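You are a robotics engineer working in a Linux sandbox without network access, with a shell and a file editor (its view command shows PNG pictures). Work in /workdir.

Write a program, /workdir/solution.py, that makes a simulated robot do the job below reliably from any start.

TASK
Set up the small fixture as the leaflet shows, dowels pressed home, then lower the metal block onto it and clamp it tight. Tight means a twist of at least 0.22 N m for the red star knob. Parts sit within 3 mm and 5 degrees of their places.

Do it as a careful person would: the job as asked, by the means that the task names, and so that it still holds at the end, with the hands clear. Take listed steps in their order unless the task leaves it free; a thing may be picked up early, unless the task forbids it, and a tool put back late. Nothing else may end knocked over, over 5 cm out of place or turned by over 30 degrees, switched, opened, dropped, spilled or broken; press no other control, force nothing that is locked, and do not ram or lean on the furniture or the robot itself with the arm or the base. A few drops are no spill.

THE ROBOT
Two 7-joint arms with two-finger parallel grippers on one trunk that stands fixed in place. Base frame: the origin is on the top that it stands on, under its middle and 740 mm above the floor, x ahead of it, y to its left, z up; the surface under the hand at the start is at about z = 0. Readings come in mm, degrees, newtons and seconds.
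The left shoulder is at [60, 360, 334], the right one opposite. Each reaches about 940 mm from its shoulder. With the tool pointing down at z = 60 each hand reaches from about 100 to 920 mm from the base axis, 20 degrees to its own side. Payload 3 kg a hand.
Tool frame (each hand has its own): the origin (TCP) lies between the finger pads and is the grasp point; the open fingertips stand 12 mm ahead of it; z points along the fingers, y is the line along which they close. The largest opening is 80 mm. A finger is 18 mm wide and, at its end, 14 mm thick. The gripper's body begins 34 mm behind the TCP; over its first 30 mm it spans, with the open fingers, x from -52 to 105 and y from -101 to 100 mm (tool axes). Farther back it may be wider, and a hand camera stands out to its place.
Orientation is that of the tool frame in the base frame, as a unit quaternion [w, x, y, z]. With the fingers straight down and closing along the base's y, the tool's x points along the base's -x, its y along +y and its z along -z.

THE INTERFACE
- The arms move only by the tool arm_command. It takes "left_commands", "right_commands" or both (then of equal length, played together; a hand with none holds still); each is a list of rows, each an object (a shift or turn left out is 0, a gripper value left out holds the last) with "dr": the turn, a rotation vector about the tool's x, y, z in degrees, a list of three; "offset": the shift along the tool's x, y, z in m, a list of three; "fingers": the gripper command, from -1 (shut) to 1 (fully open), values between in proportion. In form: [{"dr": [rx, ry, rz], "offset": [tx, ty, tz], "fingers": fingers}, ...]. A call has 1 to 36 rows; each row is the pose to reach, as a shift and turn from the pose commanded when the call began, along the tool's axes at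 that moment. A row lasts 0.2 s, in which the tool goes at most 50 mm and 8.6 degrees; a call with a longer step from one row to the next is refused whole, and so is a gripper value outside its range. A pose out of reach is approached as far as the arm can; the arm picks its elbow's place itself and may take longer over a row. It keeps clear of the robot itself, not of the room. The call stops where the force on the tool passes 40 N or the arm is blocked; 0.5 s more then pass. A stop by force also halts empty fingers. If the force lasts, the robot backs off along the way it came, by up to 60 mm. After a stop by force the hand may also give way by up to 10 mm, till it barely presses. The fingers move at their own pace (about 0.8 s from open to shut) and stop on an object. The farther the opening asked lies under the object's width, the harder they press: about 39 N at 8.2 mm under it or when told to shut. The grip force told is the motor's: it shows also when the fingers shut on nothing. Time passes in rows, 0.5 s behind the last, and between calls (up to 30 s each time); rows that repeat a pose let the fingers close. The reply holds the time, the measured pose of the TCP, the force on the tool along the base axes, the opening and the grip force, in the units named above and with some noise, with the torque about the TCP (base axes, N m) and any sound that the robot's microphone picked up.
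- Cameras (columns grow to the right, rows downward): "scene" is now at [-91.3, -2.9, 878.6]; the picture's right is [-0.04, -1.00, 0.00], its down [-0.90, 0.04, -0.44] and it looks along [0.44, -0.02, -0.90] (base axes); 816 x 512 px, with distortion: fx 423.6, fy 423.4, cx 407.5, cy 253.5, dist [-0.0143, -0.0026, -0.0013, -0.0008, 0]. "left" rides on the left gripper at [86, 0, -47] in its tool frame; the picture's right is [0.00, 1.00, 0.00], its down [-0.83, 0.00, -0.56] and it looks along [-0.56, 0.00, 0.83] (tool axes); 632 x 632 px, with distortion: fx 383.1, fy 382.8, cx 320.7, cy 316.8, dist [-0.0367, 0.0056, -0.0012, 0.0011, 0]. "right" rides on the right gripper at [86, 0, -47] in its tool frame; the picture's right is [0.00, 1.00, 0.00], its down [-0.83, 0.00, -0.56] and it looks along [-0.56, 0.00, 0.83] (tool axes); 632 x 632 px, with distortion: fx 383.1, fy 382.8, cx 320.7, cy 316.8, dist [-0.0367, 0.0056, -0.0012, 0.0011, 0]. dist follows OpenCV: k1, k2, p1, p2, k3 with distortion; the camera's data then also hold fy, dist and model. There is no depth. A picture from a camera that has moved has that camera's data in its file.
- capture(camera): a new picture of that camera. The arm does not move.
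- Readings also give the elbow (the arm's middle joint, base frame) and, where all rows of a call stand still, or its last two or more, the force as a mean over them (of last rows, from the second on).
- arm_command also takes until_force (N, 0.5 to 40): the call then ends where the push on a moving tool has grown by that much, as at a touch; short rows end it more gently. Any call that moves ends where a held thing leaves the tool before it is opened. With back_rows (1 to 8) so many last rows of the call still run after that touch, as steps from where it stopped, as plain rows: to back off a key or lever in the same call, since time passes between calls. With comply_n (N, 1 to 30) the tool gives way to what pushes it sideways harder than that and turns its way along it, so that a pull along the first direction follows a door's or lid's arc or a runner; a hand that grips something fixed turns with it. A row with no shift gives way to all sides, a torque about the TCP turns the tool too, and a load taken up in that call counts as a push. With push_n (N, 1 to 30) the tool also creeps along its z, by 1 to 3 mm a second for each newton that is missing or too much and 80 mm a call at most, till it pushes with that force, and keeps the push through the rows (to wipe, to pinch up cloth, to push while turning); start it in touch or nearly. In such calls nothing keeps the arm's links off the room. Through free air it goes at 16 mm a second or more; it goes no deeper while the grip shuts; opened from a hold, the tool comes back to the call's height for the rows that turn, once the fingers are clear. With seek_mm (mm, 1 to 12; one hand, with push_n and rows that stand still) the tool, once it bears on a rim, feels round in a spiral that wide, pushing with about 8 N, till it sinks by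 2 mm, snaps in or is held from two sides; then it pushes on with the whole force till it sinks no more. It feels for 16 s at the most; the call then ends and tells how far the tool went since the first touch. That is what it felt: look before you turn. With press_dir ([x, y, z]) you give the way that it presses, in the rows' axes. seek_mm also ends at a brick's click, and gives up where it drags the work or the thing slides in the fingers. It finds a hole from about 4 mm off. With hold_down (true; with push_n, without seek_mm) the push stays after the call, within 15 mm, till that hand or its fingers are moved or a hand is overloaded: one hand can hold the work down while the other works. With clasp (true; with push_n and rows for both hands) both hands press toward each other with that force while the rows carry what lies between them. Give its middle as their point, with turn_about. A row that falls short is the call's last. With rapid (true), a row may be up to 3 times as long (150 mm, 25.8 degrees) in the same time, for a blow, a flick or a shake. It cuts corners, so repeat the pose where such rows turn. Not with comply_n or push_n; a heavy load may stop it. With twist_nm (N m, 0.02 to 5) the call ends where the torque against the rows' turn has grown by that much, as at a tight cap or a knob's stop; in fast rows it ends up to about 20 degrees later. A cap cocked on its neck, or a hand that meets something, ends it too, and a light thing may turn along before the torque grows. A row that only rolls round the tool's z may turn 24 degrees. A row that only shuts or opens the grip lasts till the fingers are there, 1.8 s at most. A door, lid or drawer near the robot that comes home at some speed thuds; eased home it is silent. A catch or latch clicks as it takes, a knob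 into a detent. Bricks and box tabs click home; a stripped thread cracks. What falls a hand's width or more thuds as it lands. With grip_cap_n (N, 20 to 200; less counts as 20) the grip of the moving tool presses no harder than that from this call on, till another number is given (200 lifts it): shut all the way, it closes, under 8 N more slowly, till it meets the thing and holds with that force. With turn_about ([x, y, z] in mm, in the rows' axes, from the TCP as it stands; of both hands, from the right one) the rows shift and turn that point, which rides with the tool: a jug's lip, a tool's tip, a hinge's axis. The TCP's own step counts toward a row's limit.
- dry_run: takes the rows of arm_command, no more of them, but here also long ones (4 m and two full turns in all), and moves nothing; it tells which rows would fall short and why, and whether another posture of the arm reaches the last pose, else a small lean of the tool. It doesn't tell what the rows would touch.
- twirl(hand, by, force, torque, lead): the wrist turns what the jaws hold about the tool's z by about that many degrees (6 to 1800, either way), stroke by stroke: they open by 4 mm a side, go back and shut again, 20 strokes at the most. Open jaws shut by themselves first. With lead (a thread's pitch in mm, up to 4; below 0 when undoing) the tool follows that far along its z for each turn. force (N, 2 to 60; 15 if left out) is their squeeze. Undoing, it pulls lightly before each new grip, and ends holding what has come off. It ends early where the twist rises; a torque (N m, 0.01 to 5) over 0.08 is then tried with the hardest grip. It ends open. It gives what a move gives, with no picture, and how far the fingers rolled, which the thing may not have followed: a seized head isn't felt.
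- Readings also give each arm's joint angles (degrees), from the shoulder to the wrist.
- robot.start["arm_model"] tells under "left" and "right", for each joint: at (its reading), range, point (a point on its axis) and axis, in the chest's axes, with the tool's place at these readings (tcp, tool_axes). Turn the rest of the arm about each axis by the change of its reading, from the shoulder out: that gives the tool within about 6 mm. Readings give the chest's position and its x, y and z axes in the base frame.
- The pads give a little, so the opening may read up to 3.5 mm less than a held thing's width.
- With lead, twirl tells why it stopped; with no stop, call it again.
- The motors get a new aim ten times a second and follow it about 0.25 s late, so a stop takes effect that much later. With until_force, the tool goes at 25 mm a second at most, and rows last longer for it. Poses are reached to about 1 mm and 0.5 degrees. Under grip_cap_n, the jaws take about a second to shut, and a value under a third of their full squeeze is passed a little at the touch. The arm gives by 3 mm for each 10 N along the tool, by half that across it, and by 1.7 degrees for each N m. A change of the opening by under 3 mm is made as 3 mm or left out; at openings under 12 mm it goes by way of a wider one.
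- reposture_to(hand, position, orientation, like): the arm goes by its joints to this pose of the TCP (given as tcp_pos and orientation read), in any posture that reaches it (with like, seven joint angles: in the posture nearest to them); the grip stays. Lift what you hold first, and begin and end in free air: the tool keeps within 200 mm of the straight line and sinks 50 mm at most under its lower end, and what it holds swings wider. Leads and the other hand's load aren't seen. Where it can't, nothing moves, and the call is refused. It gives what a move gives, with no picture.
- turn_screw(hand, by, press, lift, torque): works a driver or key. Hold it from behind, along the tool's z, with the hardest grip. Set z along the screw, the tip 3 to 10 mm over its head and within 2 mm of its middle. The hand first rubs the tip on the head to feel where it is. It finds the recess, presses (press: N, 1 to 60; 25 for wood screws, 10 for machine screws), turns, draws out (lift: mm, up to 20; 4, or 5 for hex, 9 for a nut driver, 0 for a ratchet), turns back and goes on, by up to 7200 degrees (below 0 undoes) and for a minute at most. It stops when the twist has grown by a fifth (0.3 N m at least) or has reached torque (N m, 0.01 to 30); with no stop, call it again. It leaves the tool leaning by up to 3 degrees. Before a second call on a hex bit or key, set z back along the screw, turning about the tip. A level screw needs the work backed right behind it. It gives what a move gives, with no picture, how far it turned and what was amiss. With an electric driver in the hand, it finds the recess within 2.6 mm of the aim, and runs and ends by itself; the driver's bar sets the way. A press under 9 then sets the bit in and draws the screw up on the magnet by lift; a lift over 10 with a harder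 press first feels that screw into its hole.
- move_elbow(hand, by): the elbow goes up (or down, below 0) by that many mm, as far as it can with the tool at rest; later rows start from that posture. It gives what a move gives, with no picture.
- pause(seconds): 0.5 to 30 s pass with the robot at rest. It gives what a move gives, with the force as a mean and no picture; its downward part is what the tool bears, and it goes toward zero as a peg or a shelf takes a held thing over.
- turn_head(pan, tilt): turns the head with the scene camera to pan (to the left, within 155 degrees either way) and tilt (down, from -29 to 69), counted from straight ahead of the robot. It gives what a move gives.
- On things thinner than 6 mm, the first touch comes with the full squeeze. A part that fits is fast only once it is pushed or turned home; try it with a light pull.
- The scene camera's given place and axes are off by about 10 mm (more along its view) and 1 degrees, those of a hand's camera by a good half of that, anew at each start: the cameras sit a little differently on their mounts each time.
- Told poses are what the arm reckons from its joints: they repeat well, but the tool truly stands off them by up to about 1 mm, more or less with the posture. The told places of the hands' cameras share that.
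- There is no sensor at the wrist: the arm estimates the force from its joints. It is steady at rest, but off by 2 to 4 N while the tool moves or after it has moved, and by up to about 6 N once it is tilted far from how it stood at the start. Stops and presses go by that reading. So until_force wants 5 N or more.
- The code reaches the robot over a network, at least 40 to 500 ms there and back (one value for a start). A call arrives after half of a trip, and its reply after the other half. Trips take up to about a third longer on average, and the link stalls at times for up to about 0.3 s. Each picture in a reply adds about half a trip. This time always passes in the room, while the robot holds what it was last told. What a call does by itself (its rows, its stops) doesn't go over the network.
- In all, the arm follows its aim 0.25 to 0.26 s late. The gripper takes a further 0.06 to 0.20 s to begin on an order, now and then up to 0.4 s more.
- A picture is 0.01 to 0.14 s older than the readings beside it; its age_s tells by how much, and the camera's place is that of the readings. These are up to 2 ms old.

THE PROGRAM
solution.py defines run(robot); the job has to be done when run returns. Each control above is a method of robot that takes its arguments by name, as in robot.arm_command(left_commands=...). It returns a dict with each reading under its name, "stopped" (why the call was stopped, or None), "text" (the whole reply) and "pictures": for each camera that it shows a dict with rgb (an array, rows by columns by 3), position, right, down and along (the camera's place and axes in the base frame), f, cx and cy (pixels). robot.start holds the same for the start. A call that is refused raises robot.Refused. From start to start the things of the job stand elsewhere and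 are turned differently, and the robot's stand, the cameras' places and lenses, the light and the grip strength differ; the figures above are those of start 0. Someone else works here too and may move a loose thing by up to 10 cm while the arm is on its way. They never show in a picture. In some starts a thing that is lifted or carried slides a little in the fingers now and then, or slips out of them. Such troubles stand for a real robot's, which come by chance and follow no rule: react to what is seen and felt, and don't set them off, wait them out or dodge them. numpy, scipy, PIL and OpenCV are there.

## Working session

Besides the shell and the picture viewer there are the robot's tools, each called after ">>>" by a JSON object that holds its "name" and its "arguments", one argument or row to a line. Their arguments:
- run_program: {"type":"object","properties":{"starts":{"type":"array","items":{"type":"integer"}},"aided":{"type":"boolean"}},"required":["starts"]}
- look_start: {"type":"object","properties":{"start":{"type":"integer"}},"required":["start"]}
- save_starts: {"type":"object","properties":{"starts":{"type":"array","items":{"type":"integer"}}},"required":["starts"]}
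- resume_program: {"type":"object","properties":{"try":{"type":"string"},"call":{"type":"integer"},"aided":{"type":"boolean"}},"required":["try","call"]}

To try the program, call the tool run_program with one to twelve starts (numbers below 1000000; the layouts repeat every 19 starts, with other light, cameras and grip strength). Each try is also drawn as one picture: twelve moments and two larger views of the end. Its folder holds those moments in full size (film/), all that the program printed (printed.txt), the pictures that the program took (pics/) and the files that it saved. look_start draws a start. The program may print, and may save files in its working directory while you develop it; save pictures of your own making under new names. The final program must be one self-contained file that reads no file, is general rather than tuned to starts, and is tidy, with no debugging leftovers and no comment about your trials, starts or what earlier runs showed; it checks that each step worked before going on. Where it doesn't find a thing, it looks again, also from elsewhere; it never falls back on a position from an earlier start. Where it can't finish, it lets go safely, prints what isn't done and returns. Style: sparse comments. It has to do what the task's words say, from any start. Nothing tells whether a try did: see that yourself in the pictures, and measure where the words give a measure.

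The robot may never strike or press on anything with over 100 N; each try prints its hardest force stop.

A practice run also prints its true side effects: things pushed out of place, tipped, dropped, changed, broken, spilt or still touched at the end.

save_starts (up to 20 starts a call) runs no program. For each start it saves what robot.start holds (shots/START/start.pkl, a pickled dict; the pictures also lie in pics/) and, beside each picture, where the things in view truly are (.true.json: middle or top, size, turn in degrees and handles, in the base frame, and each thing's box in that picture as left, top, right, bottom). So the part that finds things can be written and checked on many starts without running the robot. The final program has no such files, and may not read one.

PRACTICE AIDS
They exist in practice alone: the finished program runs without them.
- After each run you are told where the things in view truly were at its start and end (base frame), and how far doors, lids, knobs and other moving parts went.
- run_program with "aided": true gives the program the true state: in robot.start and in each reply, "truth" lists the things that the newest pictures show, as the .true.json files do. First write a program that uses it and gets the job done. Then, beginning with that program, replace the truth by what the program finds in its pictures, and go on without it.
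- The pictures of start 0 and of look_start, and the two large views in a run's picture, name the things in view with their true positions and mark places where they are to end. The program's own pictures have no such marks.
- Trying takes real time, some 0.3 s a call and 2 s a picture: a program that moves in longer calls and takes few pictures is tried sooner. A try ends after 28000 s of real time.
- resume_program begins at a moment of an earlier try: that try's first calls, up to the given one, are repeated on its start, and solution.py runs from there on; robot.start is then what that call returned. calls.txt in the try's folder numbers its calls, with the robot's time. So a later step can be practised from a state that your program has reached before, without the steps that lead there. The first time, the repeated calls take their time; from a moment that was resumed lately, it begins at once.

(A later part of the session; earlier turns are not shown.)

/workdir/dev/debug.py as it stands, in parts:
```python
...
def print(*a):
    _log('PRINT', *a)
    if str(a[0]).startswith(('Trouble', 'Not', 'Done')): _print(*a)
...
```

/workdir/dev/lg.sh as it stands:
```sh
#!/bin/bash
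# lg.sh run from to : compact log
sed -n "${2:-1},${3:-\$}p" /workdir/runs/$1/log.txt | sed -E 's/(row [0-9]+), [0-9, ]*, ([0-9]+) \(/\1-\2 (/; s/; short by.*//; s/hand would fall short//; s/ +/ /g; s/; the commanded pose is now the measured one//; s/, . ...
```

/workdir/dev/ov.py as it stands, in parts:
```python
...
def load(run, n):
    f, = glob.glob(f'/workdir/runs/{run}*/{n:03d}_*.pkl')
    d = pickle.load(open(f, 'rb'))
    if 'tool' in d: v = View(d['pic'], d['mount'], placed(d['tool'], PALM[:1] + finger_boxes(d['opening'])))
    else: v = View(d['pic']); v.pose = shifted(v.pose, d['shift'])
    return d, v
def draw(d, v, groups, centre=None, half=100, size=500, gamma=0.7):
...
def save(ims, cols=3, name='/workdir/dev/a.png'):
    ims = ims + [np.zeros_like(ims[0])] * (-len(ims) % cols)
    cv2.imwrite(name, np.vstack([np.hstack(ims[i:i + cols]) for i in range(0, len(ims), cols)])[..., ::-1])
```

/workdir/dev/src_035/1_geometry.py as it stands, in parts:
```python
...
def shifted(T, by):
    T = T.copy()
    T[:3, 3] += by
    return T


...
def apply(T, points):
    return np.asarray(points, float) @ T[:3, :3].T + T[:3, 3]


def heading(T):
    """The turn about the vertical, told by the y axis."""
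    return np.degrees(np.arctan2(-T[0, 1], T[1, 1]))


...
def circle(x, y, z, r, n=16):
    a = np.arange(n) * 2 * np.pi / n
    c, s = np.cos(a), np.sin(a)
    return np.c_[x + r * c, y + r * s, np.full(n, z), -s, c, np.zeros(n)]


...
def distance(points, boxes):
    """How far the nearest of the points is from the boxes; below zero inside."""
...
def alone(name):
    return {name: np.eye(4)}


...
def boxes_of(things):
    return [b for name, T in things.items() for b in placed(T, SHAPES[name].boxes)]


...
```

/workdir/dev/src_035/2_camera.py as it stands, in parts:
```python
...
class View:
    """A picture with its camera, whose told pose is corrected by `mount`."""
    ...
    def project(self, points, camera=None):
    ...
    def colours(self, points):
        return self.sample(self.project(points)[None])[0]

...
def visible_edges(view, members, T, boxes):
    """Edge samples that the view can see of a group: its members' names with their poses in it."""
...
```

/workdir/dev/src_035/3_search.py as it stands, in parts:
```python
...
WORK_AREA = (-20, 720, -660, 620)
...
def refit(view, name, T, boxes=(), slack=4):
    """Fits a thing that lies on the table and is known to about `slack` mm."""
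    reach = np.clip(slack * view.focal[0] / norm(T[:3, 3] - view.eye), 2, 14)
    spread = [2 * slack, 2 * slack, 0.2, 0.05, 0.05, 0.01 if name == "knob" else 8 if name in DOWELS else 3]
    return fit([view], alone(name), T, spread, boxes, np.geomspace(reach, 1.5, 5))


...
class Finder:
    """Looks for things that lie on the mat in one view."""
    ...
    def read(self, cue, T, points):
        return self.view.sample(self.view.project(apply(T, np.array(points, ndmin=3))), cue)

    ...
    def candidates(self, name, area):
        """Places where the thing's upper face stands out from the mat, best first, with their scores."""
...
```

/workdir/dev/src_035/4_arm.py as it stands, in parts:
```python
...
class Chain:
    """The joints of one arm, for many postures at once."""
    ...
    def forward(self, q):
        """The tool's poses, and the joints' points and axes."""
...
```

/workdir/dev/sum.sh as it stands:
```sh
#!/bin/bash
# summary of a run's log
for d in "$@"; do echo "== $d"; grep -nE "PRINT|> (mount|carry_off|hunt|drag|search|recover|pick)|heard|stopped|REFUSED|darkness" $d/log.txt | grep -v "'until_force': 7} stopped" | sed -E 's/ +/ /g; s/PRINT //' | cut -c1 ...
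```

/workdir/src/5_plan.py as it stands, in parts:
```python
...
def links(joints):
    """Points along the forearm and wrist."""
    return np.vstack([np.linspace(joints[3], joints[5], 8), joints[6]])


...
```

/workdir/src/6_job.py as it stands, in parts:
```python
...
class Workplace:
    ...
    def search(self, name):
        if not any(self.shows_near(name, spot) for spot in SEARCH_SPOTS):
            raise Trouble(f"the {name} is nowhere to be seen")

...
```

View /workdir/dev/a.png

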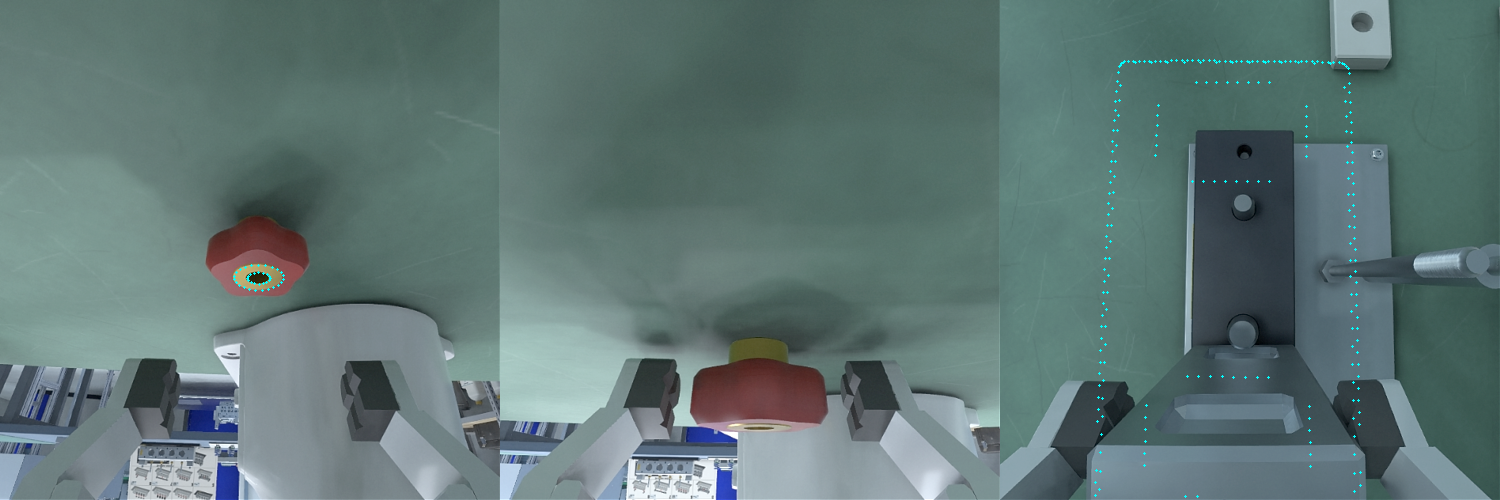

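```bash
cd /workdir; cat > dev/t45.py <<'E'
from ov import *
ims=[]
for n in range(1,9):
    d,v=load('038_start65',n); f=Finder(v)
    out=[]
    for score,T in f.candidates('fixture',WORK_AREA):
        y=f.read(f.yellow,T,np.linspace((-34,-30,10),(-34,30,10),12)).mean()
        U,fits=refit(v,'fixture',T)
        y2=f.read(f.yellow,U,np.linspace((-34,-30,10),(-34,30,10),12)).mean()
        out.append(f'{T[:2,3]} h{heading(T):.0f} s{score:.2f} y{y:.2f}/{y2:.2f} f{fits:.2f}')
        if n==2 and abs(heading(T))<20: print(np.log(v.colours(apply(U,np.linspace((-34,-30,10),(-34,30,10),12)))+6)@np.array([[0,1],[1,-1],[-1,0]]),np.log(v.colours(apply(U,np.linspace((-20,-30,10),(-20,30,10),3)))+6)@np.array([[0,1],[1,-1],[-1,0]]))
    print(n,*out,sep='\n   ')
    if n in(1,2,8): ims.append(draw(d,v,[],np.array([340,-50,0]),half=70,gamma=1))
save(ims)
E
cd dev; python3 t45.py
```

```text
1
   [324.5 -72. ] h-0 s0.86 y0.08/0.10 f0.75
   [387.5 -72. ] h180 s0.86 y0.00/0.00 f0.71
[[ 0.59 -0.12]
 [ 0.74 -0.16]
 [ 0.67 -0.15]
 [ 0.65 -0.14]
 [ 0.68 -0.17]
 [ 0.68 -0.17]
 [ 0.64 -0.13]
 [ 0.69 -0.15]
 [ 0.67 -0.14]
 [ 0.7  -0.16]
 [ 0.61 -0.16]
 [ 0.65 -0.14]] [[-0.14 -0.29]
 [-0.14 -0.3 ]
 [-0.13 -0.3 ]]
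2
   [320.5 -72. ] h-0 s0.85 y0.03/0.06 f0.89
   [383.5 -72. ] h180 s0.85 y0.00/0.00 f0.73
3
   [320.5 -68. ] h-0 s0.87 y0.12/0.13 f0.92
   [383.5 -68. ] h180 s0.87 y0.00/0.00 f0.63
4
   [328.5 -72. ] h-0 s0.87 y0.08/0.10 f0.66
   [391.5 -72. ] h180 s0.87 y0.00/0.00 f0.65
5
   [320.5 -68. ] h-0 s0.88 y0.13/0.10 f0.88
   [383.5 -68. ] h180 s0.88 y0.00/0.00 f0.75
6
   [320.5 -68. ] h-0 s0.88 y0.12/0.11 f0.89
   [383.5 -68. ] h180 s0.88 y0.00/0.00 f0.79
7
   [320.5 -72. ] h-0 s0.86 y0.07/0.10 f0.87
   [383.5 -72. ] h180 s0.86 y0.00/0.00 f0.72
8
   [320.5 -68. ] h-0 s0.86 y0.17/0.19 f0.89
   [383.5 -68. ] h180 s0.86 y0.00/0.00 f0.63
```

View /workdir/dev/a.png

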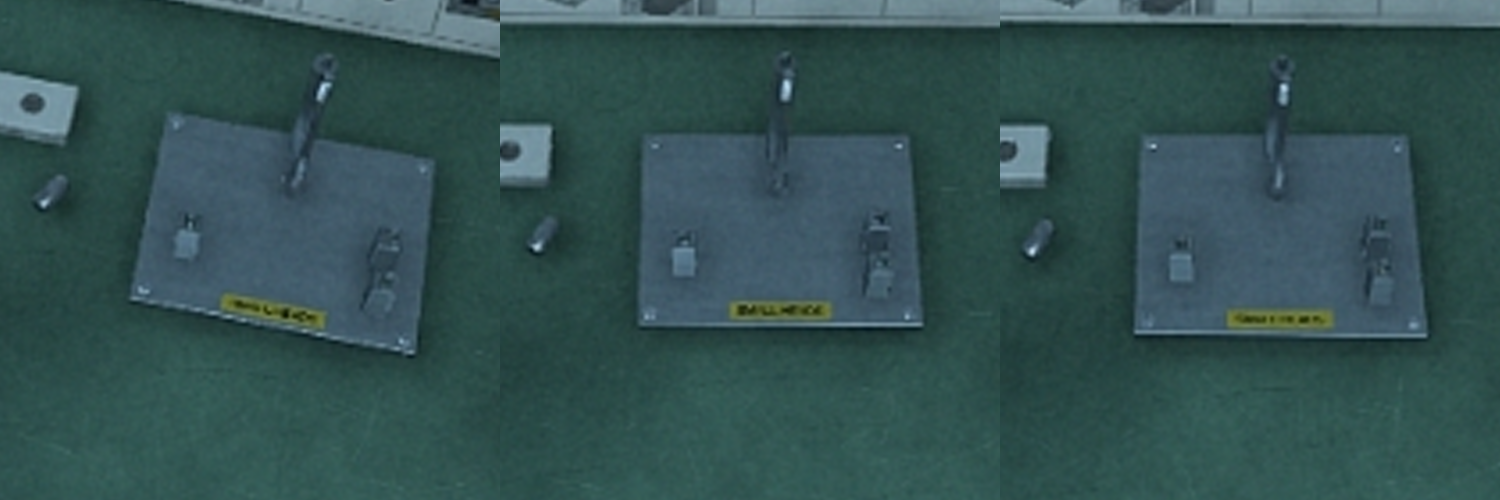

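```bash
cd /workdir; W=190 dev/sum.sh runs/038_start66 | tail -n +6;  W=190 dev/sum.sh runs/038_start70 | tail -n +14
```

```text
82: check plate [ 0.3 -0.1 0.2] 0.3 0.97
83: > mount thin
95: > carry_off thin generator
96: > pick left thin <[443.5 175.1 6. ] y58.0>
110: #108 t230 arm_co l [410.9 417.2 40. ] f [ 0.6 -0.9 -0.5] o 0.0 q [-28 15 16 155 -13 24 6] stopped in row 15 (left hand): the held thing left the tool; the commanded pose is now the meas
111: Trouble: the left arm was stopped on its way: stopped in row 15 (left hand): the held thing left the tool; the commanded pose is now the measured one
112: > recover thin
116: > mount thin
123: > hunt thin [437.9 405.5 6. ] list
132: best False <[432.8 393.2 6. ] y-172.0> [-100. 0. -0.] q 0.69
133: best True <[435. 391.8 8.4] y173.2> [-100. -0.8 0.9] q 0.61
147: > pick left thin <[433.2 392.2 6. ] y11.6>
163: #152 t319 arm_co l [384. 159.1 160.1] f [ 2.4 -1.4 0.7] o 0.0 q [ -14 -14 50 160 18 29 -136] heard: thud | stopped in row 17 (left hand): the held thing left the tool; the commanded pos
164: Trouble: the left arm was stopped on its way: stopped in row 17 (left hand): the held thing left the tool; the commanded pose is now the measured one
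165: > recover thin
169: > mount thin
179: > hunt thin [488.6 209.8 6. ] list
193: best False <[477.8 201.8 6. ] y10.2> [-100. -0. 0.] q 0.63
194: best True <[507.9 198.5 14.3] y-49.1> [-44.7 13.6 88.4] q 0.39
208: > pick right thin <[478.1 200.3 6. ] y-171.3>
215: #201 t442 arm_co r [467.3 202.1 28.5] f [ 0.7 -2.5 -0.2] o 27.6 q [ 28 53 32 98 -94 43 -66] {'until_force': 10} the right forearm leant on something, up to 19 N | stopped in row 5 (righ
216: Trouble: the fingers met something beside the thin
217: > recover thin
221: > mount thin
229: > hunt thin [478.1 200.3 6. ] list
242: best False <[479.5 199.4 6. ] y-148.8> [-100. 0. 0.] q 0.57
243: best True <[478.6 198.1 8.4] y-148.3> [-99.8 5. 3. ] q 0.52
256: > pick left thin <[478.6 200.1 6. ] y-168.3>
271: #250 t556 arm_co l [441.1 171.9 101.6] f [ 3.4 -0.5 0.6] o 0.0 q [ -8 9 30 152 -57 18 -78] stopped in row 8 (left hand): the held thing left the tool; the commanded pose is now the meas
272: Trouble: the left arm was stopped on its way: stopped in row 8 (left hand): the held thing left the tool; the commanded pose is now the measured one
273: > recover thin
277: > mount thin
285: > hunt thin [324.2 161.7 6. ] list
294: best False <[321.9 159.7 6. ] y-2.9> [-100. 0. 0.] q 0.57
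295: best True <[321. 160.6 9.3] y-8.9> [-92.6 -3.6 37.5] q 0.57
310: > carry_off thin generator
312: > drag thin
316: #289 t716 arm_co r [314.1 159.9 25.1] f [ 0.2 -1.8 0.7] o 0.0 q [ 27 51 42 105 -46 59 7] {'until_force': 6} stopped in row 16 (right hand): TOUCH
329: > carry_off thin generator
330: > pick left thin <[329.2 163.9 6. ] y-2.8>
340: Trouble: the thin is not between the fingers
343: Not done: pressing the thin dowel home, pressing the thick dowel home, lowering the block, laying the strap on, tightening the knob
157: > mount thick
172: > carry_off thick generator
173: > pick left thick <[375.8 -54. 8. ] y28.2>
188: #174 t372 arm_co l [477.3 228.4 168.3] f [-1.2 -0.7 -0.4] o 0.0 q [-15 -2 35 149 -19 34 -77] heard: thud | stopped in row 23 (left hand): the held thing left the tool; the commanded pos
189: Trouble: the left arm was stopped on its way: stopped in row 23 (left hand): the held thing left the tool; the commanded pose is now the measured one
190: > recover thick
194: > mount thick
201: > hunt thick [485.6 219.4 8. ] list
210: best False <[482.8 219.1 8. ] y-5.1> [-100. -0. -0.] q 0.58
211: best True <[482.5 219.5 8.8] y-6.2> [-99.8 5.2 -2.3] q 0.66
224: > pick right thick <[483.6 218.9 8. ] y174.9>
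236: #216 t456 arm_co r [473.9 219.6 41.2] f [-2.7 0.4 2.3] o 0.0 q [ 28 57 37 89 -71 51 106] stopped in row 5 (right hand): the held thing left the tool; the commanded pose is now the measu
237: Trouble: the thick was not lifted
238: > recover thick
242: > mount thick
250: > hunt thick [492.6 256.9 8. ] list
258: best False <[480.9 257.1 8. ] y-1.4> [-100. 0. -0.] q 0.83
271: > pick right thick <[481.7 256.1 8. ] y-179.6>
287: #260 t543 arm_co r [259.5 -92.3 202. ] f [ 2.9 -0.2 1.8] o 0.0 q [ 12 -14 16 162 68 71 31] heard: thud | stopped in row 22 (right hand): the held thing left the tool; the commanded pose
288: Trouble: the right arm was stopped on its way: stopped in row 22 (right hand): the held thing left the tool; the commanded pose is now the measured one
289: > recover thick
293: > mount thick
305: > hunt thick [236.9 -12.9 10. ] list
316: best False <[238.3 -20.4 18.1] y-42.4> [-100. 0. -0.] q 0.65
317: best True <[238.6 -20.5 17.6] y-43.8> [-99.4 -8.3 7.2] q 0.56
320: > carry_off thick takewhile
322: > carry_off thick _tee
324: > drag thick
327: Trouble: the thick lies where no hand can get at it
328: > recover thick
331: > mount thick
340: > hunt thick [ 220.4 -135.6 70. ] list
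349: best False <[ 219. -131.7 76.2] y161.7> [-100. 0. 0.] q 0.29
350: best True <[ 199.6 -121.7 20.4] y-178.7> [-94.1 -0.8 33.9] q 0.41
352: > hunt thick [220.3 399.2 10. ] list
366: best False None False q 0.00
367: best True None False q 0.00
370: > carry_off thick takewhile
372: > carry_off thick _tee
374: > drag thick
375: Trouble: the thick lies where no hand can get at it
376: Not done: pressing the thick dowel home, lowering the block, laying the strap on, tightening the knob
```

```bash
cd /workdir; python3 - <<'E'
import glob,re,pickle,numpy as np
from collections import Counter
per=[]
for d in sorted(glob.glob('runs/0[23]*_start*')):
    try: L=open(d+'/log.txt').read().split('\n')
    except: continue
    st=sorted(glob.glob(d+'/state_*'))
    if not st or int(d[5:8])<24: continue
    F=pickle.load(open(st[0],'rb'))['things']['fixture'][:3,3]
    n=0; part=None
    for i,l in enumerate(L):
        m=re.search(r'> (?:mount) (\w+)',l)
        if m: part=m[1]
        if 'left the tool' in l and 'PRINT' not in l:
            n+=1
            p=np.array(re.search(r'\[(.*?)\]',l)[1].split(),float)
            for k in L[i:i+80]:
                m=re.search(r'pic \d+ \w+ #\d+ \(\[(.*?)\], (.*?), (.*?)\)',k)
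                if m:
                    q=np.array(m[1].split(','),float); r=q-F
                    print(d[5:],part,'from',(p-F).round(),'to',r.round(),'tilt',m[3],'rolled %.0f'%np.linalg.norm((q-p)[:2]),'ON FIXTURE' if -45<r[0]<108 and abs(r[1])<98 else ''); break
            else: print(d[5:],part,'from',(p-F).round(),'unseen')
    per.append(n)
print(sorted(Counter(per).items()))
E
```

```text
024_start13 thick from [161.  63.  38.] to [188. 107.   8.] tilt 90 rolled 52 
024_start13 block from [ 200. -295.   71.] to [ 201. -286.   29.] tilt 0 rolled 9 
024_start14 strap from [-122.   -6.  121.] to [-126.   -3.    6.] tilt 0 rolled 4 
024_start18 thick from [ 51. 139.  39.] to [ 41. 165.   8.] tilt 90 rolled 29 
024_start2 plate from [ -8.  26. 203.] to [-78.  49.  16.] tilt 175 rolled 73 
025_start15 thick from [-55.  -4. 142.] to [-205.  247.    8.] tilt 90 rolled 292 
025_start17 thin from [155. 175. 141.] to [197. 296.   6.] tilt 90 rolled 128 
025_start17 thin from [171. 263.  81.] to [197. 294.   6.] tilt 90 rolled 40 
025_start17 thick from [211. 319.  41.] to [208. 314.   8.] tilt 90 rolled 6 
025_start17 block from [-120. -167.  107.] to [-180. -111.   28.] tilt 90 rolled 82 
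025_start17 block from [-155.  -93.  131.] to [-191. -108.   28.] tilt 90 rolled 39 
025_start8 plate from [ 37. 291.  63.] to [-13. 320.  15.] tilt 4 rolled 58 
025_start8 block from [-29. -65. 161.] to [ -45. -173.   52.] tilt 90 rolled 109 
027_start2 plate from [-13. 166. 115.] to [-44. 179.   9.] tilt 0 rolled 34 
027_start30 plate from [ -1. -29.  88.] to [-1.  1. 59.] tilt 0 rolled 29 ON FIXTURE
027_start30 thick from [138. 104.  41.] to [134. 105.   8.] tilt 90 rolled 5 
027_start30 thick from [-21. 120. 101.] to [-32. 119.   8.] tilt 90 rolled 11 
027_start30 knob from [ 198. -269.  160.] to [ 207. -285.   12.] tilt 0 rolled 19 
027_start30 knob from [124. -80. 166.] to [137. -82.  15.] tilt 39 rolled 13 
027_start34 thick from [ 62. 350.  39.] to [ 68. 316.   8.] tilt 90 rolled 35 
027_start34 thick from [ 87. 171.  82.] to [120. 207.   8.] tilt 90 rolled 49 
027_start34 thick from [150. 334.  51.] to [152. 326.   8.] tilt 90 rolled 8 
027_start34 thick from [148. 279. 119.] to [149. 287.   8.] tilt 90 rolled 8 
031_start41 plate from [ -6. 337.  42.] to [-30. 335.   9.] tilt 0 rolled 24 
031_start41 thin from [-103.  151.   42.] to [-127.  131.    6.] tilt 90 rolled 31 
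031_start41 thin from [-89. 104.  61.] to [-81.  82.   6.] tilt 90 rolled 24 
031_start48 thin from [ 49. 400.  42.] to [ 42. 398.   6.] tilt 90 rolled 7 
031_start53 thick from [-75.  -3. 115.] to [-65.  48.  14.] tilt 180 rolled 52 
031_start54 plate from [ -1.  19. 139.] to [ 6.  3. 67.] tilt 12 rolled 17 ON FIXTURE
031_start54 plate from [ 13.  29. 170.] to [-1.  2. 59.] tilt 0 rolled 30 ON FIXTURE
031_start54 thick from [ 136. -235.   61.] to [ 148. -252.    8.] tilt 90 rolled 21 
031_start54 thick from [ 107. -194.   62.] to [ 115. -210.    8.] tilt 90 rolled 19 
031_start54 thick from [  77. -148.  105.] to [  85. -144.    8.] tilt 90 rolled 9 
031_start54 knob from [  41. -110.  140.] to [  40. -117.   12.] tilt 0 rolled 7 
034_start57 knob from [  85. -147.  111.] to [  85. -178.   15.] tilt 39 rolled 31 
034_start57 knob from [ 114. -160.   36.] to [ 121. -142.   12.] tilt 0 rolled 18 
034_start57 knob from [ 113. -123.  141.] to [  82. -210.   15.] tilt 42 rolled 93 
034_start58 plate from [-110.  228.   42.] to [-136.  232.    9.] tilt 0 rolled 26 
034_start60 plate from [ -5. 213.  61.] to [-27. 239.   9.] tilt 0 rolled 34 
034_start60 block from [  39. -190.  117.] to [  20. -196.   29.] tilt 0 rolled 20 
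034_start60 strap from [ 152. -205.  124.] to [ 152. -215.    6.] tilt 0 rolled 10 
034_start63 thick from [-30. -88. 121.] to [-252. -193.    8.] tilt 90 rolled 246 
038_start62 knob from [ 155. -304.   40.] to [ 151. -272.   12.] tilt 0 rolled 33 
038_start66 thin from [ 86. 367.  40.] to [108. 342.   6.] tilt 90 rolled 34 
038_start66 thin from [ 59. 109. 160.] to [153. 151.   6.] tilt 90 rolled 103 
038_start66 thin from [116. 121. 101.] to [ -3. 109.   6.] tilt 90 rolled 120 
038_start68 thin from [-44. 222.  39.] to [-40. 218.   6.] tilt 90 rolled 6 
038_start69 thin from [-76. 179.  54.] to [ 40. 147.   6.] tilt 90 rolled 121 
038_start69 thick from [ 18.  99. 142.] to [ 16. 146.   8.] tilt 90 rolled 48 
038_start69 knob from [  91. -381.   43.] to [  91. -346.   15.] tilt 42 rolled 35 
038_start69 knob from [ 134. -231.   51.] to [ 133. -255.   12.] tilt 0 rolled 24 
038_start70 thick from [253. 329. 168.] to [259. 319.   8.] tilt 90 rolled 11 
038_start70 thick from [250. 320.  41.] to [258. 357.   8.] tilt 90 rolled 38 
038_start70 thick from [ 35.   8. 202.] to [15. 79. 18.] tilt 90 rolled 74 ON FIXTURE
038_start72 knob from [ 110. -224.   40.] to [ 110. -204.   12.] tilt 0 rolled 20 
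038_start73 thick from [ 194. -357.   48.] to [ 165. -401.    8.] tilt 90 rolled 52 
[(0, 30), (1, 13), (2, 2), (3, 5), (4, 2), (5, 2), (6, 1)]
```

```bash
cd /workdir; W=230 dev/lg.sh 038_start66 208 216; W=230 dev/lg.sh 038_start66 330 341; W=190 dev/sum.sh runs/038_start64 | sed -n 6,40p; grep -h "leant" runs/03*/log.txt | cut -c1-220
```

```text
> pick right thin <[478.1 200.3 6. ] y-171.3>
#195 t426 r [ 429.1 -618.1 400.5] f [ 0.3 -0.6 1.1] o 27.6 q [-38 -19 2 129 1 71 -36] 
#197 t434 r [461.6 7.6 170.6] f [ 1.4 -3.5 -2. ] o 27.6 q [ 6 19 44 127 -55 51 -57] 
#198 t438 r [470.5 198.1 66.7] f [ 1.1 -1.4 -0.9] o 27.6 q [ 26 49 35 101 -91 44 -68] 
pic 034 right #199 ([478.0, 201.0, 6.0], -79.0, 90)
fit thin [-0.5 2. -0.1] [-0.8 -0. -0. ] q 0.59 at [477.5 202.3 5.9]
#200 t440 r [467.9 201. 37.9] f [-0.5 -0.7 -0.1] o 27.6 q [ 28 52 33 99 -93 43 -67] {'until_force': 10} 
#201 t442 r [467.3 202.1 28.5] f [ 0.7 -2.5 -0.2] o 27.6 q [ 28 53 32 98 -94 43 -66] {'until_force': 10} the right forearm leant on something, up to 19 N | stopped in row 5 (right hand): the arm was blocked
PRINT Trouble: the fingers met something beside the thin
> pick left thin <[329.2 163.9 6. ] y-2.8>
#308 t762 l [427.4 619. 399.3] f [ 1.4 -0.7 -0.4] o 43.8 q [-42 -20 6 130 2 70 -37] 
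#310 t770 l [327.9 163. 67.4] f [ 1. -1. 0.6] o 43.8 q [ -9 8 47 161 93 15 32] 
pic 051 left #311 ([329.0, 165.0, 6.0], 86.0, 90)
fit thin [-0.4 0.8 -0. ] [ 1. 0. -0.] q 0.88 at [328.8 164.7 6. ]
#312 t773 l [328.6 165.2 37.8] f [ 1.4 -1.6 1.3] o 43.8 q [-10 19 45 156 102 9 17] {'until_force': 10} 
#313 t775 l [329. 164.8 21. ] f [ 1.4 -0.8 0.2] o 43.8 q [ -6 23 40 153 109 8 8] {'until_force': 10} 
#314 t776 l [328.4 163.6 16.8] f [ 1.4 -1.6 0.9] o 43.8 q [ -5 24 39 152 111 8 6] {'until_force': 10} 
pic 052 left #315 ([329.0, 165.0, 6.0], 86.0, 90)
fit thin [0. 0. 0.] [ 0. -0. 0.] q 0.00 at [328.8 164.7 6. ]
PRINT Trouble: the thin is not between the fingers
#317 t785 l [430.3 621. 396.4] f [ 1.6 -0.3 0.3] o 43.8 q [-39 -19 3 129 2 70 -36] 
73: short 0.1
80: check plate [ 0.2 0.3 -0.5] 0.1 0.93
81: > mount thin
93: > pick right thin <[488.4 181.4 6. ] y113.8>
99: Trouble: the thin is no longer where it was
100: > recover thin
104: > mount thin
112: > hunt thin [549.8 239.1 6. ] list
120: best False <[548.2 240.1 6. ] y141.9> [-100. -0. 0.] q 0.62
121: best True <[548.1 240.3 6.4] y-36.7> [-99.7 -8.1 0.2] q 0.73
134: > pick right thin <[549.5 240.4 6. ] y142.4>
141: Trouble: the fingers met something beside the thin
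142: > recover thin
146: > mount thin
155: > hunt thin [549.5 240.4 6. ] list
163: best False <[548.4 240.2 6. ] y-37.8> [-100. 0. -0.] q 0.67
164: best True <[548.3 240.3 6.2] y-37.9> [-99.7 -7.6 -1.1] q 0.67
179: > pick right thin <[549.2 240.6 6. ] y143.3>
186: Trouble: the fingers met something beside the thin
187: > recover thin
191: > mount thin
200: > hunt thin [549.2 240.6 6. ] list
208: best False <[548.1 239.8 6. ] y-35.3> [-100. -0. -0.] q 0.64
209: best True <[548.1 240.6 6.9] y-38.0> [-99.7 -8. -1.3] q 0.63
222: > pick right thin <[549.2 240.2 6. ] y145.0>
240: watch 0.88
247: #222 t415 arm_co r [327.4 -7.4 88.5] f [ 1.6 -0.4 -0.8] o 10.2 q [ 10 59 57 102 -44 109 -163] {'until_force': 8} stopped in row 8 (right hand): TOUCH
248: short 2.0
255: check thin [-0.4 -1.5 0.4] 0.2 0.91
275: #247 t465 arm_co l [325.9 -15.8 94.6] f [ 0.1 -1.6 18.1] o 0.0 q [ 21 15 31 145 -19 23 -171] heard: snap
280: > mount thick
295: > pick left thick <[311.2 121.5 8. ] y27.5>
315: watch 0.9
322: #285 t548 arm_co l [326.7 -90. 88.9] f [-1.6 -1.2 -0.2] o 14.2 q [ 29 62 48 81 -40 112 -168] {'until_force': 8} stopped in row 9 (left hand): TOUCH
323: short 2.7
    #201 t442 arm_co r [467.3 202.1  28.5] f [ 0.7 -2.5 -0.2] o 27.6 q [ 28  53  32  98 -94  43 -66] {'until_force': 10} the right forearm leant on something, up to 19 N | stopped in row 5 (right hand): the arm was block
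```

```bash
cd /workdir; W=230 dev/lg.sh 038_start64 134 141; W=230 dev/lg.sh 038_start64 179 186;  W=230 dev/lg.sh 038_start64 222 232; cat > dev/t44.py <<'E'
from ov import *
import re
ims=[]
for run,n,name in (('038_start66',34,'thin'),('038_start66',52,'thin'),('038_start64',int(sys.argv[1]),'thin')):
    d,v=load(run,n); T=d['things'][name]
    ims.append(draw(d,v,[(alone(name),T,(0,255,255))],half=316))
    print(len(visible_edges(v,alone(name),T,[])),len(visible_edges(v,alone(name),T,boxes_of({k:P for k,P in d['things'].items() if k!=name}))),{k:(P[:3,3],round(heading(P))) for k,P in d['things'].items()}, d['tool'])
save(ims)
E
n=$(sed -n 134,141p runs/038_start64/log.txt | grep -o "pic [0-9]*" | head -1 | cut -c5- | sed 's/^0*//'); cd dev; python3 t44.py $n
```

```text
> pick right thin <[549.5 240.4 6. ] y142.4>
#129 t243 r [523.3 112.1 150.7] f [ 0.5 -1. -0.2] o 27.8 q [ 31 42 27 89 -46 74 -44] 
#130 t246 r [542.3 245.9 66.5] f [-1.3 -2.2 0.1] o 27.8 q [ 49 70 22 50 -58 76 -63] 
pic 025 right #131 ([549.0, 240.0, 6.0], -129.0, 90)
fit thin [-1.2 1.3 -0. ] [9.3 0. 0. ] q 0.31 at [548.4 241.8 6. ]
#132 t247 r [541.3 247.6 43.7] f [-0.4 0.4 -0.1] o 27.8 q [ 54 84 21 26 -55 85 -64] {'until_force': 10} right hand out of reach, approached as far as the arm can: row 3 (row 3: the arm is stretched
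#133 t248 r [541.4 245.7 36.4] f [-0.5 -0.9 -0.5] o 27.8 q [ 55 86 19 24 -53 84 -64] {'until_force': 10} right hand out of reach, approached as far as the arm can: row 3 (row 3: the arm is stretched
PRINT Trouble: the fingers met something beside the thin
> pick right thin <[549.2 240.6 6. ] y143.3>
#169 t318 r [521.9 110.7 145.9] f [0.2 0.5 0.3] o 27.8 q [ 26 44 34 89 -52 76 -43] 
#170 t320 r [542. 246.2 66.4] f [-0.3 -0.8 -0.2] o 27.8 q [ 46 71 27 51 -63 77 -62] 
pic 032 right #171 ([549.0, 240.0, 6.0], -129.0, 90)
fit thin [-0.6 1.4 -0. ] [11. 0. 0.] q 0.39 at [548.6 242.1 6. ]
#172 t322 r [540.8 247.8 46.3] f [-1. -0.6 -0.4] o 27.8 q [ 56 87 19 20 -54 86 -66] {'until_force': 10} right hand out of reach, approached as far as the arm can: row 3 (row 3: the arm is stretched
#173 t324 r [540.6 246.1 38.9] f [ 0.2 -0.1 -1.4] o 27.8 q [ 55 85 18 25 -52 84 -64] {'until_force': 10} right hand out of reach, approached as far as the arm can: row 3 (row 3: the arm is stretched
PRINT Trouble: the fingers met something beside the thin
> pick right thin <[549.2 240.2 6. ] y145.0>
#207 t391 r [522.5 112.7 152.7] f [ 1.5 -2. -0.1] o 27.8 q [ 26 43 34 90 -52 75 -44] 
#208 t393 r [541.4 244.7 65.8] f [-0.8 -2.8 1. ] o 27.8 q [ 45 70 27 54 -64 76 -62] 
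pic 039 right #209 ([549.0, 240.0, 6.0], -129.0, 90)
fit thin [-2.7 0.2 0. ] [ 0.4 -0. 0. ] q 0.51 at [546.5 240.4 6. ]
#210 t395 r [539.3 245.6 38.6] f [-0.3 0.2 0.9] o 27.8 q [ 46 73 26 52 -64 74 -61] {'until_force': 10} 
#211 t397 r [538.9 245.9 21.4] f [-0.3 -0.6 -1.3] o 27.8 q [ 47 75 26 49 -64 74 -62] {'until_force': 10} 
#212 t398 r [538.9 245.8 16.5] f [ 0.2 -0.6 0.4] o 27.8 q [ 47 76 26 49 -64 73 -61] {'until_force': 10} 
pic 040 right #213 ([549.0, 240.0, 6.0], -129.0, 90)
fit thin [1.4 0.1 0.1] [ 3.2 -0. -0. ] q 0.58 at [547.9 240.5 6.1]
#214 t400 r [538.9 245.8 16.5] f [ 0.2 -0.5 0.5] o 10.2 q [ 47 76 26 49 -64 73 -61] 
70 70 {'fixture': (array([324.74,  50.49,   0.2 ]), 1), 'leaflet': (array([512.58,  96.04,   0.05]), 4), 'block': (array([ 118.29, -138.15,   29.01]), 81), 'holder': (array([414.33, 269.39,   8.12]), 0), 'strap': (array([ 450.02, -331.9 ,    6.  ]), -72), 'knob': (array([ 262.39, -216.13,   11.5 ]), 0), 'thick': (array([292.47, 348.52,   8.  ]), 89), 'thin': (array([478.07, 200.3 ,   5.99]), 9)} [[  0.81   0.15   0.57 470.5 ]
 [  0.12  -0.99   0.09 198.1 ]
 [  0.58  -0.    -0.82  66.7 ]
 [  0.     0.     0.     1.  ]]
83 83 {'fixture': (array([324.74,  50.49,   0.2 ]), 1), 'leaflet': (array([512.58,  96.04,   0.05]), 4), 'block': (array([ 118.29, -138.15,   29.01]), 81), 'holder': (array([414.94, 270.31,   7.78]), 0), 'strap': (array([ 450.02, -331.9 ,    6.  ]), -72), 'knob': (array([ 262.39, -216.13,   11.5 ]), 0), 'thick': (array([292.47, 348.52,   8.  ]), 89), 'thin': (array([329.16, 163.9 ,   6.  ]), -3)} [[ -0.06  -1.    -0.03 328.4 ]
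 [ -0.91   0.06  -0.42 163.6 ]
 [  0.42   0.    -0.91  16.8 ]
 [  0.     0.     0.     1.  ]]
72 72 {'fixture': (array([324.34, -49.97,   0.04]), 0), 'leaflet': (array([ 486.16, -107.21,    0.04]), -4), 'block': (array([199.79, -62.35,  29.  ]), 15), 'holder': (array([415.65, 169.15,   8.08]), 1), 'strap': (array([ 410.09, -385.11,    6.  ]), 26), 'knob': (array([ 299.84, -224.64,   11.5 ]), 0), 'thick': (array([314.34, 121.3 ,   7.98]), 29), 'thin': (array([549.55, 240.43,   6.  ]), 142)} [[  0.65  -0.61   0.45 542.3 ]
 [ -0.49  -0.79  -0.35 245.9 ]
 [  0.58   0.01  -0.82  66.5 ]
 [  0.     0.     0.     1.  ]]
```

View /workdir/dev/a.png

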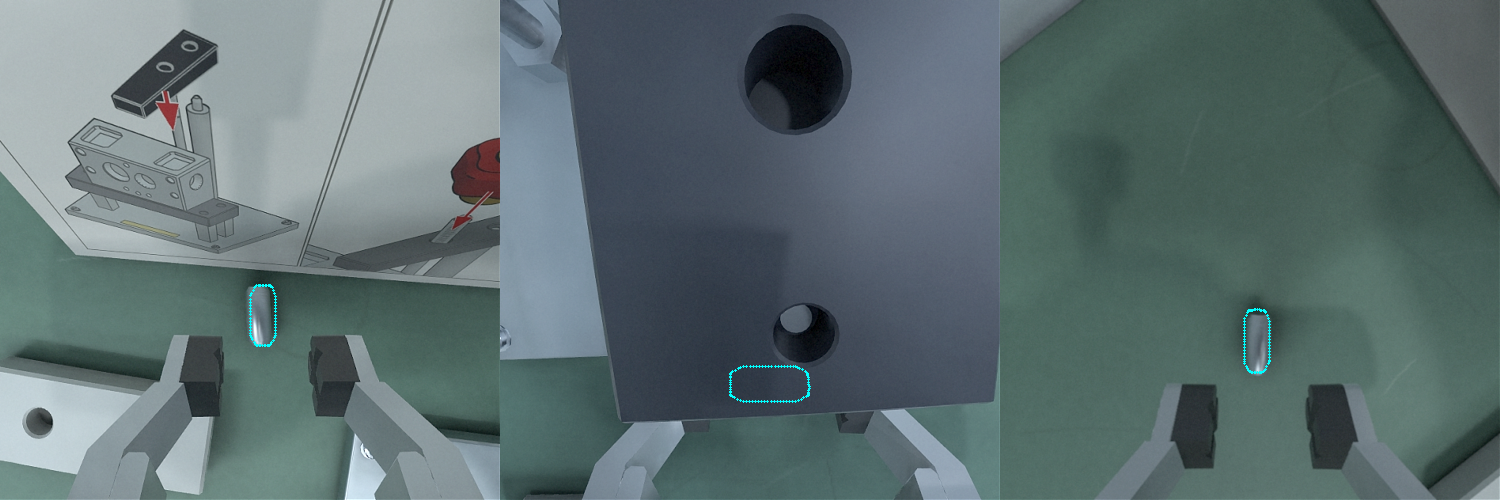

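```bash
cd /workdir; cat > dev/t46.py <<'E'
from ov import *
import re
st=pickle.load(open(glob.glob('/workdir/runs/038_start66/state_thin*')[0],'rb'))
ch=Chain(st['start']['arm_model']['right'],np.array(st['start']['chest position']))
print(ch.low,ch.high)
d,v=load('038_start66',34)
th={**d['things'],**{n:d['fixture']@s for n,s in d['members'].items()}}
for q in ([28,53,32,98,-94,43,-66],[26,49,35,101,-91,44,-68]):
    T,pts,ax=ch.forward(np.array([q],float)); L=links(pts[0]); print(T[0,:3,3]); print(pts[0].round())
    for n,P in th.items(): print(n,[round(distance(p[None],boxes_of({n:P}))) for p in L])
    print('axes',ax[0][4:].round(2))
    stud=apply(d['fixture'],(62,0,158)); heel=apply(d['fixture'],(92,0,137))
    for p in (stud,heel):
        r=p-pts[0][5]; a4,a5=ax[0][4],ax[0][5]; print('rel wrist: along',r@a4,'j6 axis',r@a5,'third',r@np.cross(a4,a5))
E
cd dev; python3 t46.py
cat > t47.py <<'E'
from ov import *
rows=[]
for r in sorted(glob.glob('/workdir/runs/0[23]*_start*')):
    fs=sorted(glob.glob(r+'/*_calibrate.pkl'))
    if len(fs)<8 or int(r.split('/')[-1][:3])<27: continue
    st=pickle.load(open(sorted(glob.glob(r+'/state_plate*'))[0],'rb')); F=st['things']['fixture']
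    out=[]
    for f in (sorted(glob.glob(r+'/*_s_survey.pkl'))[0],fs[0],fs[-1]):
        d=pickle.load(open(f,'rb')); v=View(d['pic'])
        if 'tool' not in d: v.pose=shifted(v.pose,st['scene_shift']*0); P=shifted(F,-st['scene_shift'])
        else: P=F
        L=np.log(v.image+6); fi=Finder(v); m=np.median(L[fi.greenness>np.percentile(fi.greenness,97)-0.13],0)
        g=np.median(np.log(v.colours(apply(P,[(x,y,10) for x in(-10,10,30) for y in(-35,-20,20,35)]))+6),0)
        y=np.median(np.log(v.colours(apply(P,[(-34,y,10) for y in range(-25,26,5)]))+6),0)
        c=lambda a:(a[0]-a[1],a[1]-a[2]); out.append(np.r_[c(m),c(g),c(y)])
    rows.append(out)
rows=np.array(rows); print(len(rows))
for k,n in enumerate(('scene','left','right')):
    a=rows[:,k]; print(n,'mat/grey/label min',a.min(0),'max',a.max(0)); print('  grey-mat',(a[:,2:4]-a[:,:2]).mean(0),(a[:,2:4]-a[:,:2]).std(0),'grey sd',a[:,2:4].std(0),'label-grey min',(a[:,4:]-a[:,2:4]).min(0))
E
python3 t47.py
```

```text
[-164.  -99. -164.    6. -164.  -33. -209.] [164.  99. 164. 174. 164. 179. 119.]
[476.02 198.27  30.91]
[[  60. -360.  334.]
 [  60. -360.  334.]
 [ 283. -242.  524.]
 [ 299. -183.  468.]
 [ 398.  105.  220.]
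 [ 398.  105.  220.]
 [ 419.  189.  112.]]
fixture [395, 340, 286, 233, 182, 135, 97, 79, 110]
leaflet [433, 398, 365, 333, 301, 268, 236, 203, 127]
block [432, 401, 373, 352, 339, 336, 341, 356, 397]
holder [609, 554, 499, 444, 390, 336, 283, 232, 100]
strap [485, 459, 439, 426, 420, 420, 427, 441, 482]
knob [446, 415, 389, 371, 360, 358, 364, 379, 420]
thick [687, 633, 580, 526, 474, 422, 371, 323, 211]
thin [614, 559, 503, 449, 394, 340, 287, 235, 111]
plate [429, 382, 337, 295, 258, 224, 190, 159, 100]
axes [[ 0.1   0.65 -0.75]
 [-0.68 -0.51 -0.53]
 [ 0.57  0.09 -0.82]]
rel wrist: along 11.052465774065219 j6 axis 67.90502100741347 third -45.488529838411175
rel wrist: along 30.20069395325864 j6 axis 58.536488044481516 third -75.26407761519317
[467.37 200.27  64.92]
[[  60. -360.  334.]
 [  60. -360.  334.]
 [ 274. -256.  541.]
 [ 293. -194.  490.]
 [ 390.  104.  253.]
 [ 390.  104.  253.]
 [ 411.  191.  147.]]
fixture [420, 366, 313, 261, 211, 166, 128, 106, 133]
leaflet [451, 416, 384, 353, 322, 290, 259, 227, 151]
block [451, 421, 393, 371, 357, 351, 354, 366, 400]
holder [633, 579, 524, 470, 416, 363, 311, 261, 133]
strap [505, 480, 460, 446, 440, 439, 445, 458, 493]
knob [468, 437, 411, 392, 380, 377, 381, 394, 427]
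thick [710, 656, 602, 548, 495, 443, 392, 342, 224]
thin [638, 583, 529, 475, 421, 369, 317, 267, 145]
plate [453, 407, 363, 323, 286, 253, 220, 188, 116]
axes [[ 0.1   0.67 -0.73]
 [-0.7  -0.48 -0.53]
 [ 0.56  0.09 -0.82]]
rel wrist: along 33.480070978964285 j6 axis 77.59622485404809 third -67.64659204140331
rel wrist: along 52.05217171888555 j6 axis 67.69678934316758 third -97.61467055688144
40
scene mat/grey/label min [-0.52  0.05 -0.3  -0.15 -0.18  0.23] max [-0.2   0.18 -0.   -0.02  0.17  0.86]
  grey-mat [ 0.21 -0.2 ] [0.01 0.  ] grey sd [0.05 0.03] label-grey min [0.12 0.38]
left mat/grey/label min [-0.43  0.04 -0.21 -0.14 -0.17 -0.11] max [-0.3   0.16 -0.09 -0.03  0.05  0.83]
  grey-mat [ 0.22 -0.18] [0.01 0.01] grey sd [0.03 0.02] label-grey min [-0.01  0.01]
right mat/grey/label min [-0.45  0.05 -0.24 -0.14 -0.17 -0.07] max [-0.29  0.16 -0.09 -0.02  0.06  0.76]
  grey-mat [ 0.2  -0.18] [0.01 0.01] grey sd [0.03 0.02] label-grey min [-0.02  0.01]
```

```bash
cd /workdir; python3 - <<'E'
import pickle,numpy as np
np.set_printoptions(suppress=True,precision=2)
for s in (0,5):
    st=pickle.load(open(f'shots/{s}/start.pkl','rb'))
    for side in ('left','right'):
        m=st['arm_model'][side]; print(side,m['at']); print(np.c_[m['point'],m['axis']][3:])
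E
ls runs/038_start65/film
```

```text
left [-1.43, -28.64, 0.32, 145.58, 0.14, 63.02, -1.25]
[[-19.   357.6  316.9   -0.02   1.     0.  ]
 [360.6  365.5  216.5   -0.89  -0.02   0.45]
 [360.6  365.5  216.5   -0.02   1.     0.  ]
 [448.7  367.4  109.6   -0.    -0.     1.  ]]
right [22.99, 11.71, 4.89, 105.31, -1.15, 63.01, 28.31]
[[ 190.4  -297.    292.8    -0.47    0.88    0.02]
 [ 525.5  -118.6   192.1     0.78    0.42   -0.45]
 [ 525.5  -118.6   192.1    -0.47    0.88   -0.  ]
 [ 603.    -76.9    85.1     0.     -0.     -1.  ]]
left [11.02, -11.47, 6.55, 134.63, 1.56, 56.72, 16.64]
[[ 75.4  347.4  326.     0.3    0.95   0.02]
 [425.9  240.6  184.6   -0.8    0.24   0.55]
 [425.9  240.6  184.6    0.29   0.96  -0.  ]
 [510.3  215.5   77.7   -0.     0.     1.  ]]
right [9.88, -11.86, 5.69, 121.04, 1.23, 70.78, 15.05]
[[  73.7  -349.3   326.2    -0.27    0.96   -0.02]
 [ 449.7  -246.4   277.6     0.91    0.24   -0.33]
 [ 449.7  -246.4   277.6    -0.26    0.97   -0.  ]
 [ 534.6  -223.6   170.5    -0.     -0.     -1.  ]]
00_0s.png
01_22s.png
02_31s.png
03_59s.png
04_98s.png
05_120s.png
06_156s.png
07_189s.png
08_236s.png
09_322s.png
10_396s.png
11_477s.png
```

```bash
cd /workdir; cat > dev/t48.py <<'E'
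from ov import *
ims=[]
for s in (0,5,8,12):
    st=pickle.load(open(f'/workdir/shots/{s}/start.pkl','rb')); v=View(st['pictures']['scene']); img=(255*(st['pictures']['scene']['rgb']/255)**0.7).astype(np.uint8).copy()
    for side in ('left','right'):
        m=st['arm_model'][side]; P=np.array(m['point'])+st['chest position']; A=np.array(m['axis'])
        for p,c in ((P[3],(0,255,0)),(P[4],(0,255,0)),(P[4]+100*A[5],(255,0,0)),(P[4]-100*A[5],(0,0,255)),(P[6],(255,255,0))):
            cv2.circle(img,tuple(v.project(p).round().astype(int).tolist()),5,c,-1)
    ims.append(img)
save(ims,2)
E
cd dev; python3 t48.py
```

```text
(no output)
```

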